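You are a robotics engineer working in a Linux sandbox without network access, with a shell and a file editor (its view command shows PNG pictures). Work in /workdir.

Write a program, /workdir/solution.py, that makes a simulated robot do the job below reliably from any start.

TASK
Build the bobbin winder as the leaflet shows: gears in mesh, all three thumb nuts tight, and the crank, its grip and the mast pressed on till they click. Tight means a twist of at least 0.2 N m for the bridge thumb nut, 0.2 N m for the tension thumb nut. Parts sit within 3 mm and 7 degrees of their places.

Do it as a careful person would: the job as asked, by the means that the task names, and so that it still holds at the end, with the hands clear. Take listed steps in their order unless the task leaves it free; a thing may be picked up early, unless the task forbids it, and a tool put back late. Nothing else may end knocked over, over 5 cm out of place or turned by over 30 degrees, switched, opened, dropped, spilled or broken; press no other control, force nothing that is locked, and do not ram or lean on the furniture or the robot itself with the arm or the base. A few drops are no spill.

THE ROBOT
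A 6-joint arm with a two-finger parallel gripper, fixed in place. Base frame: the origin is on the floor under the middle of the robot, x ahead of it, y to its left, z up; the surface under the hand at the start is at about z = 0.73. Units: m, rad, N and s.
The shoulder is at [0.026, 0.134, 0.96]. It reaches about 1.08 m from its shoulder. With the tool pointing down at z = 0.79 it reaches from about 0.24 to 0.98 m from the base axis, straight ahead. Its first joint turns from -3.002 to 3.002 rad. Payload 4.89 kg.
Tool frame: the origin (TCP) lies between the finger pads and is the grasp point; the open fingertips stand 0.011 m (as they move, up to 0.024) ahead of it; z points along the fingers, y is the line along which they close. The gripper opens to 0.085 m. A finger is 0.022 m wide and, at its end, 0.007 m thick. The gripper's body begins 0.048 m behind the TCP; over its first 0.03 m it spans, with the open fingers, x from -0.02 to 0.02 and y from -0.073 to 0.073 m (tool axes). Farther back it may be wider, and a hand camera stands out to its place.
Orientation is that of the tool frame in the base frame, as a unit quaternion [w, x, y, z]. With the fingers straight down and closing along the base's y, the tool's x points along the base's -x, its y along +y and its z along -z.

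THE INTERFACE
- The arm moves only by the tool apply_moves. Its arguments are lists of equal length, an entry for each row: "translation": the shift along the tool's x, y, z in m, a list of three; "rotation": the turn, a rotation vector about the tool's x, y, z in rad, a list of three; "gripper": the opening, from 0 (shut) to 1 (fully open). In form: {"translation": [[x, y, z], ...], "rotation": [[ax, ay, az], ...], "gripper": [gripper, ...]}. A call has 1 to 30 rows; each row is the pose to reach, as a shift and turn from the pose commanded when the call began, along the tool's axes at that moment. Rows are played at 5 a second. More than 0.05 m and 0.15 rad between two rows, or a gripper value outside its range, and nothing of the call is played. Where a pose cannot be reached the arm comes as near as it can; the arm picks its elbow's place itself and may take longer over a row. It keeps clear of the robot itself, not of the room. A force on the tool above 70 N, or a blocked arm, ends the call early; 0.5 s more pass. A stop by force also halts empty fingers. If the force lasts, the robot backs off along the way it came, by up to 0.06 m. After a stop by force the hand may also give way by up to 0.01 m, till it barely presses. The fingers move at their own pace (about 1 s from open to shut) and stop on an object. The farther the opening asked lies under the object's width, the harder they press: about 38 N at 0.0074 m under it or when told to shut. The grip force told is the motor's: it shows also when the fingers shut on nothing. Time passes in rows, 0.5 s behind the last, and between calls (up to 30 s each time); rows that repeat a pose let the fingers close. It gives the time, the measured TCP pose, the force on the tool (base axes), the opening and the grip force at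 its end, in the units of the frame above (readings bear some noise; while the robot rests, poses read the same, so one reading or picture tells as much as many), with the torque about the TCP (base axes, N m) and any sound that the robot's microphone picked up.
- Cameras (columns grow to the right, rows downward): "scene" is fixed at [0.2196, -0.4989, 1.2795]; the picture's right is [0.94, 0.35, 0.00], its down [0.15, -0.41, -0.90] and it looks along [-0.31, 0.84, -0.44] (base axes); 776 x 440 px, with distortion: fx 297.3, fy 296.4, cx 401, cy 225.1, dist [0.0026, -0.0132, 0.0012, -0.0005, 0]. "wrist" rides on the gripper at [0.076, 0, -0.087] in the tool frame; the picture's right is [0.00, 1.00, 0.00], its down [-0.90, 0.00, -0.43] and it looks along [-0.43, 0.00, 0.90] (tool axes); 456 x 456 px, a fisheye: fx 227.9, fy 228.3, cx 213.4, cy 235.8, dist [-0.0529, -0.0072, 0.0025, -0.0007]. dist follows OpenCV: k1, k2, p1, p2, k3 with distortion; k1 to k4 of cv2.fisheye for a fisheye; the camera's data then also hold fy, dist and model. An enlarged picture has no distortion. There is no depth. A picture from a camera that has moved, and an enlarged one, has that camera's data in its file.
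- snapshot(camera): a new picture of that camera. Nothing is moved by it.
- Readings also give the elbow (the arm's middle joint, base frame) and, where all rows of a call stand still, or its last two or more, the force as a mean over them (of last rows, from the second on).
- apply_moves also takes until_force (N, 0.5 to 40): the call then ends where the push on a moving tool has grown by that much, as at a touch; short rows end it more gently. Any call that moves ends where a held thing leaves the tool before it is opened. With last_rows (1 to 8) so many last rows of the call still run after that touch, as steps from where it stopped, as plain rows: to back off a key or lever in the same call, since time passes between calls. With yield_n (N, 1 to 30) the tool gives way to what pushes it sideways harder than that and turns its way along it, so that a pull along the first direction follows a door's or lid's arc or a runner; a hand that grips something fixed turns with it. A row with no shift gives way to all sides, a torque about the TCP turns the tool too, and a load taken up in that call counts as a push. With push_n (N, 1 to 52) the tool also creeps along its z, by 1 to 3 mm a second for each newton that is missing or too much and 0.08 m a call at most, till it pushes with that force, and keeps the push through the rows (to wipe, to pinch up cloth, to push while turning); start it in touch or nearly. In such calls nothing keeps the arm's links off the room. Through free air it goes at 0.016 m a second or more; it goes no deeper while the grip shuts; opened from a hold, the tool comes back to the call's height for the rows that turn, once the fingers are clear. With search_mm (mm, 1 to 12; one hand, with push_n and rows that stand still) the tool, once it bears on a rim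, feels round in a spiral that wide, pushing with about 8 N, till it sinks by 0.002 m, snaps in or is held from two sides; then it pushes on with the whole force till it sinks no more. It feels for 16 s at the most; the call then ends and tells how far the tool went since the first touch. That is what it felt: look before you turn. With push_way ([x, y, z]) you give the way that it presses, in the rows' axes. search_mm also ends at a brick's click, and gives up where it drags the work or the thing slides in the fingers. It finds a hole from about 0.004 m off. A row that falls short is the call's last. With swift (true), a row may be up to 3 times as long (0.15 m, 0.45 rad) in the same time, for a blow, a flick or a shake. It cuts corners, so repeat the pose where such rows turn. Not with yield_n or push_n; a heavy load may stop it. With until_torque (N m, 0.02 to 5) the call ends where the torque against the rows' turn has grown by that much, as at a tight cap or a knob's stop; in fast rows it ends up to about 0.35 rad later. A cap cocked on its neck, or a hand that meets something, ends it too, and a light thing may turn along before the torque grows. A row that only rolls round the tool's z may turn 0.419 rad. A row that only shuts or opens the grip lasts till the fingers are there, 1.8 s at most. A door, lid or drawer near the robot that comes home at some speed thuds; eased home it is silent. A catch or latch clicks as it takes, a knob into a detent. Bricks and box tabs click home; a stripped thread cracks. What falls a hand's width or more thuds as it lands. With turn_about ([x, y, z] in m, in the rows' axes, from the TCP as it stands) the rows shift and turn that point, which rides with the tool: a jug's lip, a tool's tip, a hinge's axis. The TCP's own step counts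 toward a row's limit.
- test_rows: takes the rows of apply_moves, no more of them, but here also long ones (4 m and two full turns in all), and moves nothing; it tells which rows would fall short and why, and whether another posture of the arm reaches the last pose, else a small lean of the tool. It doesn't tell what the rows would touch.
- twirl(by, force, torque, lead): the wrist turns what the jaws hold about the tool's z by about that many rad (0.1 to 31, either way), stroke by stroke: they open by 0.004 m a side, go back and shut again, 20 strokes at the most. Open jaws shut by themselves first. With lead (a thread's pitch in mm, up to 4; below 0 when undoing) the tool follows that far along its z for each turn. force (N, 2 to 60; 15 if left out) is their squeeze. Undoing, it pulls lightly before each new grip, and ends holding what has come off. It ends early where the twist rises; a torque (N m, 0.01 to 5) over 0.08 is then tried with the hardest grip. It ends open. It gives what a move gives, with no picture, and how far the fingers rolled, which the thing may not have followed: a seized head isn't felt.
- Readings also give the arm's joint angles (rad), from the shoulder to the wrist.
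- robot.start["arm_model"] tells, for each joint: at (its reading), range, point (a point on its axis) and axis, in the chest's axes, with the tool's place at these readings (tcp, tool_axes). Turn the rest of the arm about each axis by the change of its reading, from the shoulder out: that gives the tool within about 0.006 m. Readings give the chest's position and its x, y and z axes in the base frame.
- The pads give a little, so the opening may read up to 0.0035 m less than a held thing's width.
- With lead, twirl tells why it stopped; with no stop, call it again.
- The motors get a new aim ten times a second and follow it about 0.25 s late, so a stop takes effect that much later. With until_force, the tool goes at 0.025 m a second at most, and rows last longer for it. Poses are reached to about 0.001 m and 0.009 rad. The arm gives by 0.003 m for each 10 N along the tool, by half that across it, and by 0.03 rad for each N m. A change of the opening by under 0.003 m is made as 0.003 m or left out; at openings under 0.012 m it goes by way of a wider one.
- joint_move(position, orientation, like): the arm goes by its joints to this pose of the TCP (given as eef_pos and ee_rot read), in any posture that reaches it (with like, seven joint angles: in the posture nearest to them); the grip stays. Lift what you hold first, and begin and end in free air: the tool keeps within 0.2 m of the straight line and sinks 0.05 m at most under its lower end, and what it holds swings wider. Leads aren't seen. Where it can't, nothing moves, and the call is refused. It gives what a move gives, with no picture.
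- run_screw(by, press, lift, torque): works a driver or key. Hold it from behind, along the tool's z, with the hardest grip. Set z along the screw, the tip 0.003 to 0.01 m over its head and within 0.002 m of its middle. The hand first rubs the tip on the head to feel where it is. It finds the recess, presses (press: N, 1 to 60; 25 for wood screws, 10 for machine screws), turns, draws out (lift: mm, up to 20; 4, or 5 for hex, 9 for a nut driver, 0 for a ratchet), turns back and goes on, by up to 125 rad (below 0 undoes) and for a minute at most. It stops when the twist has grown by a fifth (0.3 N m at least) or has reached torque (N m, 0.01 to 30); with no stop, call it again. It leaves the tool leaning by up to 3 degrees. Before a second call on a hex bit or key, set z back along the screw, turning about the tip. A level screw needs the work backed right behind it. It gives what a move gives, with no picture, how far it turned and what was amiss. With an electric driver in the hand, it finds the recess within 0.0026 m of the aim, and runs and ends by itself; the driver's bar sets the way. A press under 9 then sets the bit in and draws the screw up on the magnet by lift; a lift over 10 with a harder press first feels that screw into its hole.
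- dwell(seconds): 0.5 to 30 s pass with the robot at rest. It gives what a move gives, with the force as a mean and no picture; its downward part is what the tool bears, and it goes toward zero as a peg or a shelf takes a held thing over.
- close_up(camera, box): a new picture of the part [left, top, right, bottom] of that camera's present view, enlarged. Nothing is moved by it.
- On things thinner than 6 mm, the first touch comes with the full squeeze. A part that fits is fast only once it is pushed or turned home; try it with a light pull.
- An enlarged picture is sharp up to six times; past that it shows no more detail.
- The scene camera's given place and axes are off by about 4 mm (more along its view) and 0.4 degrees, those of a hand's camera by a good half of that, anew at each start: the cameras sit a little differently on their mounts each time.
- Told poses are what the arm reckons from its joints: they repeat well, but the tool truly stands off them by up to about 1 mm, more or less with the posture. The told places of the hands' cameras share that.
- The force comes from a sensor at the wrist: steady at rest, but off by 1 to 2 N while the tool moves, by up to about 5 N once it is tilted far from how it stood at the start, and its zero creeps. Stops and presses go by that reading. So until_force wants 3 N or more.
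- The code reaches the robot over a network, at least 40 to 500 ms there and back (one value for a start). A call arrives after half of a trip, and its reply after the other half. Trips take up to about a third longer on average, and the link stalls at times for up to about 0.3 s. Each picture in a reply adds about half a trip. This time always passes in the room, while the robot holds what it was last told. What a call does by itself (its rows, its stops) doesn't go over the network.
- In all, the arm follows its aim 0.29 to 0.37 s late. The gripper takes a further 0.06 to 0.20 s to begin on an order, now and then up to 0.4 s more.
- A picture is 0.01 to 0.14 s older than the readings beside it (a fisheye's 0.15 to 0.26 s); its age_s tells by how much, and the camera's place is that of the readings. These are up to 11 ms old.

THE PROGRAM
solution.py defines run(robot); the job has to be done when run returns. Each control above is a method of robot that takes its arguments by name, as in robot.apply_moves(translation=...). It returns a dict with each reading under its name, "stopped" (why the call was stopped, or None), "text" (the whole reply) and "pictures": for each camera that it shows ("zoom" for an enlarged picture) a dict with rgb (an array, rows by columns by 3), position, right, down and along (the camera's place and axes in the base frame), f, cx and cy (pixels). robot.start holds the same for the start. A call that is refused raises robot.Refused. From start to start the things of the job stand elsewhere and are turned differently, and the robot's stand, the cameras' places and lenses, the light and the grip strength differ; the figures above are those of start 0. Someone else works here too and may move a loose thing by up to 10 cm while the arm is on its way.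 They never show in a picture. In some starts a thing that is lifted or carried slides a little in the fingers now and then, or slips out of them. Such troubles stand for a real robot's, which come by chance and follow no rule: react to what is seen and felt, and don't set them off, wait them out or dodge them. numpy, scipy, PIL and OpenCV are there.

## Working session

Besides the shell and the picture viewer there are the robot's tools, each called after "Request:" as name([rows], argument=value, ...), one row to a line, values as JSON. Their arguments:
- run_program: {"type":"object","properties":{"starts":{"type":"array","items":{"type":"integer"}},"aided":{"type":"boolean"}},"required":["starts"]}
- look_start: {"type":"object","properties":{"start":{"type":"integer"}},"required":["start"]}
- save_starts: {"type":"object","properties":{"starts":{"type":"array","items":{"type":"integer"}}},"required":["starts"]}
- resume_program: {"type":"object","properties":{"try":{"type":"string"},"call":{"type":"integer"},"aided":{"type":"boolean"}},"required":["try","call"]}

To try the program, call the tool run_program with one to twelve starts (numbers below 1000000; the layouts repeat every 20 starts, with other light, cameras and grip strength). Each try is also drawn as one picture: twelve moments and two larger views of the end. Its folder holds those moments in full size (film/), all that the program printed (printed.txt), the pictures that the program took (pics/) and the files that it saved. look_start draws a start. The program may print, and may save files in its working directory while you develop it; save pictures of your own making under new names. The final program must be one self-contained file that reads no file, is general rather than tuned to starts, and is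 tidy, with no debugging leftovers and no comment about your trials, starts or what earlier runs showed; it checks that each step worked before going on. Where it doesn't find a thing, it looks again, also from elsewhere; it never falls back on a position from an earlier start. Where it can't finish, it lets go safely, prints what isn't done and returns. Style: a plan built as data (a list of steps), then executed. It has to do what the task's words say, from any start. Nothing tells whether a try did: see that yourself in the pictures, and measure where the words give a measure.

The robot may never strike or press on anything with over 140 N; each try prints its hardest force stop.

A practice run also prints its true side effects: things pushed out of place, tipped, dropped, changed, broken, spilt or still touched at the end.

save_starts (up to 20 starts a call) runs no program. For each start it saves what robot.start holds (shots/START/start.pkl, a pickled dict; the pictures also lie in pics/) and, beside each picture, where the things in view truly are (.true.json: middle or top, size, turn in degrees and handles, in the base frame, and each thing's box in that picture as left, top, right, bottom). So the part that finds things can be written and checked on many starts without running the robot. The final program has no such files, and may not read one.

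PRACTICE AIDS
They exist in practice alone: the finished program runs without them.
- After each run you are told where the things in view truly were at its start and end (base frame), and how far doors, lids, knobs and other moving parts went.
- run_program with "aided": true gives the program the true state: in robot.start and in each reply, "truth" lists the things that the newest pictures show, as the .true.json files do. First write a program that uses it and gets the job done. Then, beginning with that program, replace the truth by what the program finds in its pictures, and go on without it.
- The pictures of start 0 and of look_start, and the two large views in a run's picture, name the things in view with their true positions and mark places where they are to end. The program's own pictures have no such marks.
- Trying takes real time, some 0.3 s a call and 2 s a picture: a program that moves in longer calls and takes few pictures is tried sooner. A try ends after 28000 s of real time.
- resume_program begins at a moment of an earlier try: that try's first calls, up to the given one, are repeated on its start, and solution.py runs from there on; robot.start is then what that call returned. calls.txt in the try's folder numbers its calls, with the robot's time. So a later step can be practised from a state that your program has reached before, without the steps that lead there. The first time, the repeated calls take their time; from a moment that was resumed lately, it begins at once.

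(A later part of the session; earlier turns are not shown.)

Request:
run_program(starts=[10,11,12,13,14,15,16,17,18,19], aided=true)

```text
start 10: the program ran to its end; ended at 18 s after 24 calls; force stops 0; side effects: none; picture: runs/009_start10/film.png
truly, at the start (base frame, m): winder base middle [0.365, 0.525, 0.765], turned -133.0 degrees; large gear middle [0.694, 0.33, 0.762], turned -41.0 degrees; middle gear middle [0.642, 0.264, 0.748], turned 4.0 degrees; spindle gear middle [0.686, 0.207, 0.755], turned -111.0 degrees; bridge spacer middle [0.572, 0.239, 0.744], turned -41.0 degrees; bridge spacer middle [0.602, 0.219, 0.744], turned 120.0 degrees; gear bridge middle [0.563, 0.314, 0.748], turned 49.0 degrees; bare steel bobbin middle [0.01, 0.628, 0.736], turned 117.0 degrees; tension disc middle [0.161, 0.663, 0.747], turned -45.0 degrees; tension disc middle [0.211, 0.612, 0.747], turned -45.0 degrees; tension felt middle [0.11, 0.713, 0.747], turned -45.0 degrees; tension spring middle [0.264, 0.721, 0.744], turned 148.0 degrees; cone holder middle [0.197, 0.736, 0.753], turned -111.0 degrees; small thread cone middle [0.37, 0.888, 0.769], turned -84.0 degrees; bridge thumb nut middle [0.656, 0.167, 0.744], turned -41.0 degrees; bridge thumb nut middle [0.164, 0.564, 0.744], turned -45.0 degrees
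truly, at the end (base frame, m): winder base middle [0.365, 0.525, 0.765], turned -133.0 degrees; large gear middle [0.694, 0.33, 0.762], turned -41.0 degrees; middle gear middle [0.642, 0.264, 0.748], turned 4.0 degrees; spindle gear middle [0.686, 0.207, 0.755], turned -111.0 degrees; bridge spacer middle [0.572, 0.239, 0.744], turned -41.0 degrees; bridge spacer middle [0.602, 0.219, 0.744], turned 120.0 degrees; gear bridge middle [0.563, 0.314, 0.748], turned 49.0 degrees; bare steel bobbin middle [0.01, 0.628, 0.736], turned 117.0 degrees; tension disc middle [0.161, 0.663, 0.747], turned -45.0 degrees; tension disc middle [0.211, 0.612, 0.747], turned -45.0 degrees; tension felt middle [0.11, 0.713, 0.747], turned -45.0 degrees; tension spring middle [0.264, 0.721, 0.744], turned 148.0 degrees; cone holder middle [0.197, 0.736, 0.753], turned -111.0 degrees; small thread cone middle [0.37, 0.888, 0.769], turned -84.0 degrees; bridge thumb nut middle [0.656, 0.167, 0.744], turned -41.0 degrees; bridge thumb nut middle [0.164, 0.564, 0.744], turned -45.0 degrees

start 11: the program ran to its end; ended at 28 s after 24 calls; force stops 0; side effects: none; picture: runs/009_start11/film.png
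truly, at the start (base frame, m): winder base middle [0.311, 0.415, 0.765], turned -136.0 degrees; large gear middle [0.662, 0.221, 0.762], turned -45.0 degrees; middle gear middle [0.602, 0.145, 0.748], turned 130.0 degrees; spindle gear middle [0.724, 0.166, 0.755], turned -37.0 degrees; bridge spacer middle [0.438, 0.219, 0.737], turned 92.0 degrees; bridge spacer middle [0.529, 0.155, 0.744], turned 18.0 degrees; gear bridge middle [0.53, 0.213, 0.748], turned 45.0 degrees; bare steel bobbin middle [0.091, 0.476, 0.743], turned -73.0 degrees; tension disc middle [0.125, 0.556, 0.747], turned -45.0 degrees; tension disc middle [0.176, 0.506, 0.747], turned -45.0 degrees; tension felt middle [0.074, 0.607, 0.747], turned -45.0 degrees; tension spring middle [0.193, 0.607, 0.744], turned 4.0 degrees; cone holder middle [0.164, 0.677, 0.753], turned -148.0 degrees; small thread cone middle [0.288, 0.757, 0.769], turned -110.0 degrees; bridge thumb nut middle [0.627, 0.098, 0.744], turned -111.0 degrees; bridge thumb nut middle [0.113, 0.443, 0.744], turned 42.0 degrees
truly, at the end (base frame, m): winder base middle [0.311, 0.415, 0.765], turned -136.0 degrees; large gear middle [0.662, 0.221, 0.762], turned -45.0 degrees; middle gear middle [0.602, 0.145, 0.748], turned 130.0 degrees; spindle gear middle [0.724, 0.166, 0.755], turned -37.0 degrees; bridge spacer middle [0.438, 0.219, 0.737], turned 92.0 degrees; bridge spacer middle [0.529, 0.155, 0.744], turned 18.0 degrees; gear bridge middle [0.53, 0.213, 0.748], turned 45.0 degrees; bare steel bobbin middle [0.091, 0.476, 0.743], turned -73.0 degrees; tension disc middle [0.125, 0.556, 0.747], turned -45.0 degrees; tension disc middle [0.176, 0.506, 0.747], turned -45.0 degrees; tension felt middle [0.074,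 0.607, 0.747], turned -45.0 degrees; tension spring middle [0.193, 0.607, 0.744], turned 4.0 degrees; cone holder middle [0.164, 0.677, 0.753], turned -148.0 degrees; small thread cone middle [0.288, 0.757, 0.769], turned -110.0 degrees; bridge thumb nut middle [0.627, 0.098, 0.744], turned -111.0 degrees; bridge thumb nut middle [0.113, 0.443, 0.744], turned 42.0 degrees

start 12: the program ran to its end; ended at 25 s after 24 calls; force stops 0; side effects: none; picture: runs/009_start12/film.png
truly, at the start (base frame, m): winder base middle [0.363, 0.376, 0.765], turned 54.0 degrees; large gear middle [0.664, 0.226, 0.762], turned 176.0 degrees; middle gear middle [0.548, 0.218, 0.748], turned -45.0 degrees; spindle gear middle [0.593, 0.173, 0.755], turned -45.0 degrees; bridge spacer middle [0.41, 0.108, 0.737], turned 127.0 degrees; bridge spacer middle [0.377, 0.177, 0.744], turned -170.0 degrees; gear bridge middle [0.493, 0.257, 0.748], turned 45.0 degrees; bare steel bobbin middle [0.042, 0.544, 0.743], turned -45.0 degrees; tension disc middle [0.09, 0.592, 0.747], turned -45.0 degrees; tension disc middle [0.141, 0.541, 0.747], turned -45.0 degrees; tension felt middle [0.039, 0.643, 0.747], turned -45.0 degrees; tension spring middle [0.199, 0.604, 0.744], turned 128.0 degrees; cone holder middle [0.095, 0.682, 0.753], turned -45.0 degrees; small thread cone middle [0.222, 0.78, 0.769], turned 95.0 degrees; bridge thumb nut middle [0.575, 0.104, 0.744], turned -45.0 degrees; bridge thumb nut middle [0.141, 0.613, 0.744], turned -32.0 degrees
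truly, at the end (base frame, m): winder base middle [0.363, 0.376, 0.765], turned 54.0 degrees; large gear middle [0.664, 0.226, 0.762], turned 176.0 degrees; middle gear middle [0.548, 0.218, 0.748], turned -45.0 degrees; spindle gear middle [0.593, 0.173, 0.755], turned -45.0 degrees; bridge spacer middle [0.41, 0.108, 0.737], turned 127.0 degrees; bridge spacer middle [0.377, 0.177, 0.744], turned -170.0 degrees; gear bridge middle [0.493, 0.257, 0.748], turned 45.0 degrees; bare steel bobbin middle [0.042, 0.544, 0.743], turned -45.0 degrees; tension disc middle [0.09, 0.592, 0.747], turned -45.0 degrees; tension disc middle [0.141, 0.541, 0.747], turned -45.0 degrees; tension felt middle [0.039, 0.643, 0.747], turned -45.0 degrees; tension spring middle [0.199, 0.604, 0.744], turned 128.0 degrees; cone holder middle [0.095, 0.682, 0.753], turned -45.0 degrees; small thread cone middle [0.222, 0.78, 0.769], turned 95.0 degrees; bridge thumb nut middle [0.575, 0.104, 0.744], turned -45.0 degrees; bridge thumb nut middle [0.141, 0.613, 0.744], turned -32.0 degrees

start 13: the program ran to its end; ended at 17 s after 24 calls; force stops 0; side effects: none; picture: runs/009_start13/film.png
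truly, at the start (base frame, m): winder base middle [0.41, 0.463, 0.765], turned 43.0 degrees; large gear middle [0.739, 0.315, 0.762], turned -72.0 degrees; middle gear middle [0.474, 0.257, 0.741], turned -98.0 degrees; spindle gear middle [0.683, 0.162, 0.755], turned 142.0 degrees; bridge spacer middle [0.637, 0.251, 0.744], turned 119.0 degrees; bridge spacer middle [0.648, 0.178, 0.744], turned -44.0 degrees; gear bridge middle [0.602, 0.292, 0.748], turned 46.0 degrees; bare steel bobbin middle [0.254, 0.862, 0.736], turned -158.0 degrees; tension disc middle [0.191, 0.615, 0.747], turned -46.0 degrees; tension disc middle [0.241, 0.563, 0.747], turned -46.0 degrees; tension felt middle [0.141, 0.667, 0.747], turned -46.0 degrees; tension spring middle [0.089, 0.623, 0.744], turned -32.0 degrees; cone holder middle [0.202, 0.719, 0.753], turned -11.0 degrees; small thread cone middle [0.414, 0.738, 0.769], turned -76.0 degrees; bridge thumb nut middle [0.79, 0.239, 0.744], turned 58.0 degrees; bridge thumb nut middle [0.193, 0.517, 0.744], turned -46.0 degrees
truly, at the end (base frame, m): winder base middle [0.41, 0.463, 0.765], turned 43.0 degrees; large gear middle [0.739, 0.315, 0.762], turned -72.0 degrees; middle gear middle [0.474, 0.257, 0.741], turned -98.0 degrees; spindle gear middle [0.683, 0.162, 0.755], turned 142.0 degrees; bridge spacer middle [0.637, 0.251, 0.744], turned 119.0 degrees; bridge spacer middle [0.648, 0.178, 0.744], turned -44.0 degrees; gear bridge middle [0.602, 0.292, 0.748], turned 46.0 degrees; bare steel bobbin middle [0.254, 0.862, 0.736], turned -158.0 degrees; tension disc middle [0.191, 0.615, 0.747], turned -46.0 degrees; tension disc middle [0.241, 0.563, 0.747], turned -46.0 degrees; tension felt middle [0.141,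 0.667, 0.747], turned -46.0 degrees; tension spring middle [0.089, 0.623, 0.744], turned -32.0 degrees; cone holder middle [0.202, 0.719, 0.753], turned -11.0 degrees; small thread cone middle [0.414, 0.738, 0.769], turned -76.0 degrees; bridge thumb nut middle [0.79, 0.239, 0.744], turned 58.0 degrees; bridge thumb nut middle [0.193, 0.517, 0.744], turned -46.0 degrees

start 14: the program ran to its end; ended at 15 s after 24 calls; force stops 0; side effects: none; picture: runs/009_start14/film.png
truly, at the start (base frame, m): winder base middle [0.426, 0.55, 0.765], turned 21.0 degrees; large gear middle [0.742, 0.368, 0.762], turned -44.0 degrees; middle gear middle [0.636, 0.278, 0.748], turned -83.0 degrees; spindle gear middle [0.802, 0.312, 0.755], turned -25.0 degrees; bridge spacer middle [0.568, 0.419, 0.737], turned -31.0 degrees; bridge spacer middle [0.458, 0.275, 0.737], turned 111.0 degrees; gear bridge middle [0.611, 0.359, 0.748], turned 46.0 degrees; bare steel bobbin middle [0.124, 0.673, 0.743], turned 1.0 degrees; tension disc middle [0.196, 0.698, 0.747], turned -45.0 degrees; tension disc middle [0.247, 0.647, 0.747], turned -45.0 degrees; tension felt middle [0.145, 0.749, 0.747], turned -45.0 degrees; tension spring middle [0.175, 0.774, 0.744], turned -9.0 degrees; cone holder middle [0.254, 0.757, 0.753], turned 66.0 degrees; small thread cone middle [0.406, 0.89, 0.769], turned -99.0 degrees; bridge thumb nut middle [0.722, 0.282, 0.744], turned -130.0 degrees; bridge thumb nut middle [0.161, 0.603, 0.744], turned -62.0 degrees
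truly, at the end (base frame, m): winder base middle [0.426, 0.55, 0.765], turned 21.0 degrees; large gear middle [0.742, 0.368, 0.762], turned -44.0 degrees; middle gear middle [0.636, 0.278, 0.748], turned -83.0 degrees; spindle gear middle [0.802, 0.312, 0.755], turned -25.0 degrees; bridge spacer middle [0.568, 0.419, 0.737], turned -31.0 degrees; bridge spacer middle [0.458, 0.275, 0.737], turned 111.0 degrees; gear bridge middle [0.611, 0.359, 0.748], turned 46.0 degrees; bare steel bobbin middle [0.124, 0.673, 0.743], turned 1.0 degrees; tension disc middle [0.196, 0.698, 0.747], turned -45.0 degrees; tension disc middle [0.247, 0.647, 0.747], turned -45.0 degrees; tension felt middle [0.145, 0.749, 0.747], turned -45.0 degrees; tension spring middle [0.175, 0.774, 0.744], turned -9.0 degrees; cone holder middle [0.254, 0.757, 0.753], turned 66.0 degrees; small thread cone middle [0.406, 0.89, 0.769], turned -99.0 degrees; bridge thumb nut middle [0.722, 0.282, 0.744], turned -130.0 degrees; bridge thumb nut middle [0.161, 0.603, 0.744], turned -62.0 degrees

start 15: the program ran to its end; ended at 20 s after 24 calls; force stops 0; side effects: none; picture: runs/009_start15/film.png
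truly, at the start (base frame, m): winder base middle [0.45, 0.461, 0.765], turned -23.0 degrees; large gear middle [0.708, 0.256, 0.762], turned -48.0 degrees; middle gear middle [0.629, 0.215, 0.748], turned -48.0 degrees; spindle gear middle [0.608, 0.122, 0.755], turned 0.0 degrees; bridge spacer middle [0.472, 0.236, 0.737], turned 140.0 degrees; bridge spacer middle [0.497, 0.088, 0.737], turned 96.0 degrees; gear bridge middle [0.576, 0.256, 0.748], turned 42.0 degrees; bare steel bobbin middle [0.201, 0.643, 0.743], turned -120.0 degrees; tension disc middle [0.161, 0.592, 0.747], turned -45.0 degrees; tension disc middle [0.211, 0.541, 0.747], turned -45.0 degrees; tension felt middle [0.11, 0.643, 0.747], turned -45.0 degrees; tension spring middle [0.202, 0.725, 0.744], turned 167.0 degrees; cone holder middle [0.069, 0.578, 0.753], turned -50.0 degrees; small thread cone middle [0.29, 0.817, 0.769], turned 47.0 degrees; bridge thumb nut middle [0.749, 0.183, 0.744], turned 84.0 degrees; bridge thumb nut middle [0.114, 0.506, 0.744], turned 67.0 degrees
truly, at the end (base frame, m): winder base middle [0.45, 0.461, 0.765], turned -23.0 degrees; large gear middle [0.708, 0.256, 0.762], turned -48.0 degrees; middle gear middle [0.629, 0.215, 0.748], turned -48.0 degrees; spindle gear middle [0.608, 0.122, 0.755], turned 0.0 degrees; bridge spacer middle [0.472, 0.236, 0.737], turned 140.0 degrees; bridge spacer middle [0.497, 0.088, 0.737], turned 96.0 degrees; gear bridge middle [0.576, 0.256, 0.748], turned 42.0 degrees; bare steel bobbin middle [0.201, 0.643, 0.743], turned -120.0 degrees; tension disc middle [0.161, 0.592, 0.747], turned -45.0 degrees; tension disc middle [0.211, 0.541, 0.747], turned -45.0 degrees; tension felt middle [0.11, 0.643, 0.747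], turned -45.0 degrees; tension spring middle [0.202, 0.725, 0.744], turned 167.0 degrees; cone holder middle [0.069, 0.578, 0.753], turned -50.0 degrees; small thread cone middle [0.29, 0.817, 0.769], turned 47.0 degrees; bridge thumb nut middle [0.749, 0.183, 0.744], turned 84.0 degrees; bridge thumb nut middle [0.114, 0.506, 0.744], turned 67.0 degrees

start 16: the program ran to its end; ended at 18 s after 24 calls; force stops 0; side effects: none; picture: runs/009_start16/film.png
truly, at the start (base frame, m): winder base middle [0.428, 0.43, 0.765], turned 79.0 degrees; large gear middle [0.73, 0.299, 0.762], turned -45.0 degrees; middle gear middle [0.654, 0.254, 0.748], turned -45.0 degrees; spindle gear middle [0.694, 0.173, 0.755], turned 64.0 degrees; bridge spacer middle [0.58, 0.346, 0.737], turned -67.0 degrees; bridge spacer middle [0.53, 0.129, 0.737], turned -154.0 degrees; gear bridge middle [0.599, 0.292, 0.748], turned 45.0 degrees; bare steel bobbin middle [0.185, 0.73, 0.743], turned -80.0 degrees; tension disc middle [0.204, 0.621, 0.747], turned -33.0 degrees; tension disc middle [0.264, 0.582, 0.747], turned -33.0 degrees; tension felt middle [0.143, 0.66, 0.747], turned -33.0 degrees; tension spring middle [0.312, 0.672, 0.744], turned 81.0 degrees; cone holder middle [0.257, 0.686, 0.753], turned 145.0 degrees; small thread cone middle [0.333, 0.848, 0.769], turned -115.0 degrees; bridge thumb nut middle [0.784, 0.233, 0.744], turned 83.0 degrees; bridge thumb nut middle [0.162, 0.594, 0.744], turned 70.0 degrees
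truly, at the end (base frame, m): winder base middle [0.428, 0.43, 0.765], turned 79.0 degrees; large gear middle [0.73, 0.299, 0.762], turned -45.0 degrees; middle gear middle [0.654, 0.254, 0.748], turned -45.0 degrees; spindle gear middle [0.694, 0.173, 0.755], turned 64.0 degrees; bridge spacer middle [0.58, 0.346, 0.737], turned -67.0 degrees; bridge spacer middle [0.53, 0.129, 0.737], turned -154.0 degrees; gear bridge middle [0.599, 0.292, 0.748], turned 45.0 degrees; bare steel bobbin middle [0.185, 0.73, 0.743], turned -80.0 degrees; tension disc middle [0.204, 0.621, 0.747], turned -33.0 degrees; tension disc middle [0.264, 0.582, 0.747], turned -33.0 degrees; tension felt middle [0.143, 0.66, 0.747], turned -33.0 degrees; tension spring middle [0.312, 0.672, 0.744], turned 81.0 degrees; cone holder middle [0.257, 0.686, 0.753], turned 145.0 degrees; small thread cone middle [0.333, 0.848, 0.769], turned -115.0 degrees; bridge thumb nut middle [0.784, 0.233, 0.744], turned 83.0 degrees; bridge thumb nut middle [0.162, 0.594, 0.744], turned 70.0 degrees

start 17: the program ran to its end; ended at 22 s after 24 calls; force stops 0; side effects: none; picture: runs/009_start17/film.png
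truly, at the start (base frame, m): winder base middle [0.488, 0.428, 0.765], turned 118.0 degrees; large gear middle [0.754, 0.216, 0.762], turned 128.0 degrees; middle gear middle [0.653, 0.161, 0.748], turned -128.0 degrees; spindle gear middle [0.699, 0.138, 0.755], turned -45.0 degrees; bridge spacer middle [0.441, 0.153, 0.737], turned 25.0 degrees; bridge spacer middle [0.518, 0.124, 0.744], turned 1.0 degrees; gear bridge middle [0.599, 0.221, 0.748], turned 45.0 degrees; bare steel bobbin middle [0.104, 0.525, 0.743], turned 165.0 degrees; tension disc middle [0.181, 0.565, 0.747], turned -49.0 degrees; tension disc middle [0.228, 0.511, 0.747], turned -49.0 degrees; tension felt middle [0.134, 0.619, 0.747], turned -49.0 degrees; tension spring middle [0.138, 0.574, 0.744], turned 130.0 degrees; cone holder middle [0.172, 0.47, 0.753], turned -152.0 degrees; small thread cone middle [0.26, 0.729, 0.776], turned -80.0 degrees; bridge thumb nut middle [0.67, 0.052, 0.744], turned 140.0 degrees; bridge thumb nut middle [0.248, 0.613, 0.744], turned -83.0 degrees
truly, at the end (base frame, m): winder base middle [0.488, 0.428, 0.765], turned 118.0 degrees; large gear middle [0.754, 0.216, 0.762], turned 128.0 degrees; middle gear middle [0.653, 0.161, 0.748], turned -128.0 degrees; spindle gear middle [0.699, 0.138, 0.755], turned -45.0 degrees; bridge spacer middle [0.441, 0.153, 0.737], turned 25.0 degrees; bridge spacer middle [0.518, 0.124, 0.744], turned 1.0 degrees; gear bridge middle [0.599, 0.221, 0.748], turned 45.0 degrees; bare steel bobbin middle [0.104, 0.525, 0.743], turned 165.0 degrees; tension disc middle [0.181, 0.565, 0.747], turned -49.0 degrees; tension disc middle [0.228, 0.511, 0.747], turned -49.0 degrees; tension felt middle [0.134, 0.619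, 0.747], turned -49.0 degrees; tension spring middle [0.138, 0.574, 0.744], turned 130.0 degrees; cone holder middle [0.172, 0.47, 0.753], turned -152.0 degrees; small thread cone middle [0.26, 0.729, 0.776], turned -80.0 degrees; bridge thumb nut middle [0.67, 0.052, 0.744], turned 140.0 degrees; bridge thumb nut middle [0.248, 0.613, 0.744], turned -83.0 degrees

start 18: the program ran to its end; ended at 23 s after 24 calls; force stops 0; side effects: none; picture: runs/009_start18/film.png
truly, at the start (base frame, m): winder base middle [0.371, 0.453, 0.765], turned 63.0 degrees; large gear middle [0.676, 0.274, 0.762], turned -37.0 degrees; middle gear middle [0.442, 0.229, 0.741], turned 64.0 degrees; spindle gear middle [0.709, 0.203, 0.755], turned -179.0 degrees; bridge spacer middle [0.575, 0.11, 0.744], turned -147.0 degrees; bridge spacer middle [0.483, 0.14, 0.744], turned 122.0 degrees; gear bridge middle [0.547, 0.249, 0.748], turned 53.0 degrees; bare steel bobbin middle [0.185, 0.796, 0.736], turned -34.0 degrees; tension disc middle [0.161, 0.592, 0.747], turned -45.0 degrees; tension disc middle [0.211, 0.541, 0.747], turned -45.0 degrees; tension felt middle [0.11, 0.643, 0.747], turned -45.0 degrees; tension spring middle [0.205, 0.652, 0.744], turned 158.0 degrees; cone holder middle [0.08, 0.595, 0.753], turned -135.0 degrees; small thread cone middle [0.286, 0.792, 0.769], turned -27.0 degrees; bridge thumb nut middle [0.597, 0.051, 0.744], turned -140.0 degrees; bridge thumb nut middle [0.151, 0.488, 0.744], turned 101.0 degrees
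truly, at the end (base frame, m): winder base middle [0.371, 0.453, 0.765], turned 63.0 degrees; large gear middle [0.676, 0.274, 0.762], turned -37.0 degrees; middle gear middle [0.442, 0.229, 0.741], turned 64.0 degrees; spindle gear middle [0.709, 0.203, 0.755], turned -179.0 degrees; bridge spacer middle [0.575, 0.11, 0.744], turned -147.0 degrees; bridge spacer middle [0.483, 0.14, 0.744], turned 122.0 degrees; gear bridge middle [0.547, 0.249, 0.748], turned 53.0 degrees; bare steel bobbin middle [0.185, 0.796, 0.736], turned -34.0 degrees; tension disc middle [0.161, 0.592, 0.747], turned -45.0 degrees; tension disc middle [0.211, 0.541, 0.747], turned -45.0 degrees; tension felt middle [0.11, 0.643, 0.747], turned -45.0 degrees; tension spring middle [0.205, 0.652, 0.744], turned 158.0 degrees; cone holder middle [0.08, 0.595, 0.753], turned -135.0 degrees; small thread cone middle [0.286, 0.792, 0.769], turned -27.0 degrees; bridge thumb nut middle [0.597, 0.051, 0.744], turned -140.0 degrees; bridge thumb nut middle [0.151, 0.488, 0.744], turned 101.0 degrees

start 19: the program crashed; ended at 13 s after 18 calls; force stops 0; side effects: none; picture: runs/009_start19/film.png
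truly, at the start (base frame, m): winder base middle [0.496, 0.555, 0.765], turned 25.0 degrees; large gear middle [0.83, 0.362, 0.762], turned 110.0 degrees; middle gear middle [0.724, 0.33, 0.748], turned -46.0 degrees; spindle gear middle [0.716, 0.23, 0.755], turned 161.0 degrees; bridge spacer middle [0.596, 0.191, 0.737], turned -62.0 degrees; bridge spacer middle [0.677, 0.315, 0.744], turned 22.0 degrees; gear bridge middle [0.669, 0.369, 0.748], turned 44.0 degrees; bare steel bobbin middle [0.238, 0.622, 0.743], turned -53.0 degrees; tension disc middle [0.267, 0.698, 0.747], turned -45.0 degrees; tension disc middle [0.317, 0.647, 0.747], turned -45.0 degrees; tension felt middle [0.216, 0.749, 0.747], turned -45.0 degrees; tension spring middle [0.337, 0.697, 0.744], turned 98.0 degrees; cone holder middle [0.272, 0.788, 0.753], turned -45.0 degrees; small thread cone middle [0.433, 0.859, 0.769], turned 34.0 degrees; bridge thumb nut middle [0.822, 0.262, 0.744], turned 48.0 degrees; bridge thumb nut middle [0.277, 0.896, 0.737], turned -67.0 degrees
truly, at the end (base frame, m): winder base middle [0.496, 0.555, 0.765], turned 25.0 degrees; large gear middle [0.83, 0.362, 0.762], turned 110.0 degrees; middle gear middle [0.724, 0.33, 0.748], turned -46.0 degrees; spindle gear middle [0.716, 0.23, 0.755], turned 161.0 degrees; bridge spacer middle [0.596, 0.191, 0.737], turned -62.0 degrees; bridge spacer middle [0.677, 0.315, 0.744], turned 22.0 degrees; gear bridge middle [0.669, 0.369, 0.748], turned 44.0 degrees; bare steel bobbin middle [0.238, 0.622, 0.743], turned -53.0 degrees; tension disc middle [0.267, 0.698, 0.747], turned -45.0 degrees; tension disc middle [0.317, 0.647, 0.747], turned -45.0 degrees; tension felt middle [0.216, 0.749, 0.747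], turned -45.0 degrees; tension spring middle [0.337, 0.697, 0.744], turned 98.0 degrees; cone holder middle [0.272, 0.788, 0.753], turned -45.0 degrees; small thread cone middle [0.433, 0.859, 0.769], turned 34.0 degrees; bridge thumb nut middle [0.822, 0.262, 0.744], turned 48.0 degrees; bridge thumb nut middle [0.277, 0.896, 0.737], turned -67.0 degrees
Traceback (most recent call last):
  File "solution.py", line 48, in run
    look('left', fu+0.08, fv-0.06, 1.13, q)
    ~~~~^^^^^^^^^^^^^^^^^^^^^^^^^^^^^^^^^^^
  File "solution.py", line 32, in look
    robot.joint_move(position=list(campos - R @ np.array([0.076, 0, -0.087])), orientation=quat(R))
    ~~~~~~~~~~~~~~~~^^^^^^^^^^^^^^^^^^^^^^^^^^^^^^^^^^^^^^^^^^^^^^^^^^^^^^^^^^^^^^^^^^^^^^^^^^^^^^^
Refused: it found no way there; nothing moved
```

```bash
cd /workdir
cat > dev/stitch.py <<'EOF'
import pickle, numpy as np, cv2, glob
eu = np.array([1,1,0])/2**.5; ev = np.array([-1,1,0])/2**.5
def load(s):
    return pickle.load(open(glob.glob(f'/workdir/runs/00[89]_start{s}/log.pkl')[0],'rb'))
def stitch(zs, u0, v0, half, res, z=0.745):
    n=int(2*half/res); g=(np.arange(n)-n/2)*res
    P=(u0-g)[:,None,None]*eu+(v0-g)[None,:,None]*ev+np.array([0,0,z])
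    out=np.zeros((n,n,3)); W=np.zeros((n,n))
    for c in zs:
        d=P-c['position']; w=d@c['along']
        x=c['cx']+c['f']*(d@c['right'])/w; y=c['cy']+c['f']*(d@c['down'])/w
        h,wd=c['rgb'].shape[:2]
        m=np.clip(np.minimum(np.minimum(x,wd-1-x),np.minimum(y,h-1-y)),0,20)*c['f']**2
        out+=cv2.remap(c['rgb'],x.astype('f4'),y.astype('f4'),cv2.INTER_LINEAR)*m[...,None]; W+=m
    return (out/np.maximum(W,1e-6)[...,None]).astype('u1')
if __name__=='__main__':
    for k,name in ((1,'a'),(3,'b')):
        ims=[]
        for s in range(19):
            L=load(s); zs=L[k][4]; p=zs[0]['position']
            im=stitch(zs,p@eu,p@ev,0.21,0.001)
            cv2.putText(im,str(s),(5,25),0,0.9,(255,0,0),2); ims.append(im)
        ims.append(ims[0]*0)
        cv2.imwrite(f'/workdir/tmp/{name}.png',np.vstack([np.hstack(ims[i*5:i*5+5]) for i in range(4)])[...,::-1])
    print([(z['f'],z['rgb'].shape) for z in zs])
EOF
python3 dev/stitch.py
```

```text
[(338.0, (456, 456, 3)), (334.7, (456, 456, 3)), (713.5, (456, 456, 3)), (711.5, (456, 456, 3))]
```

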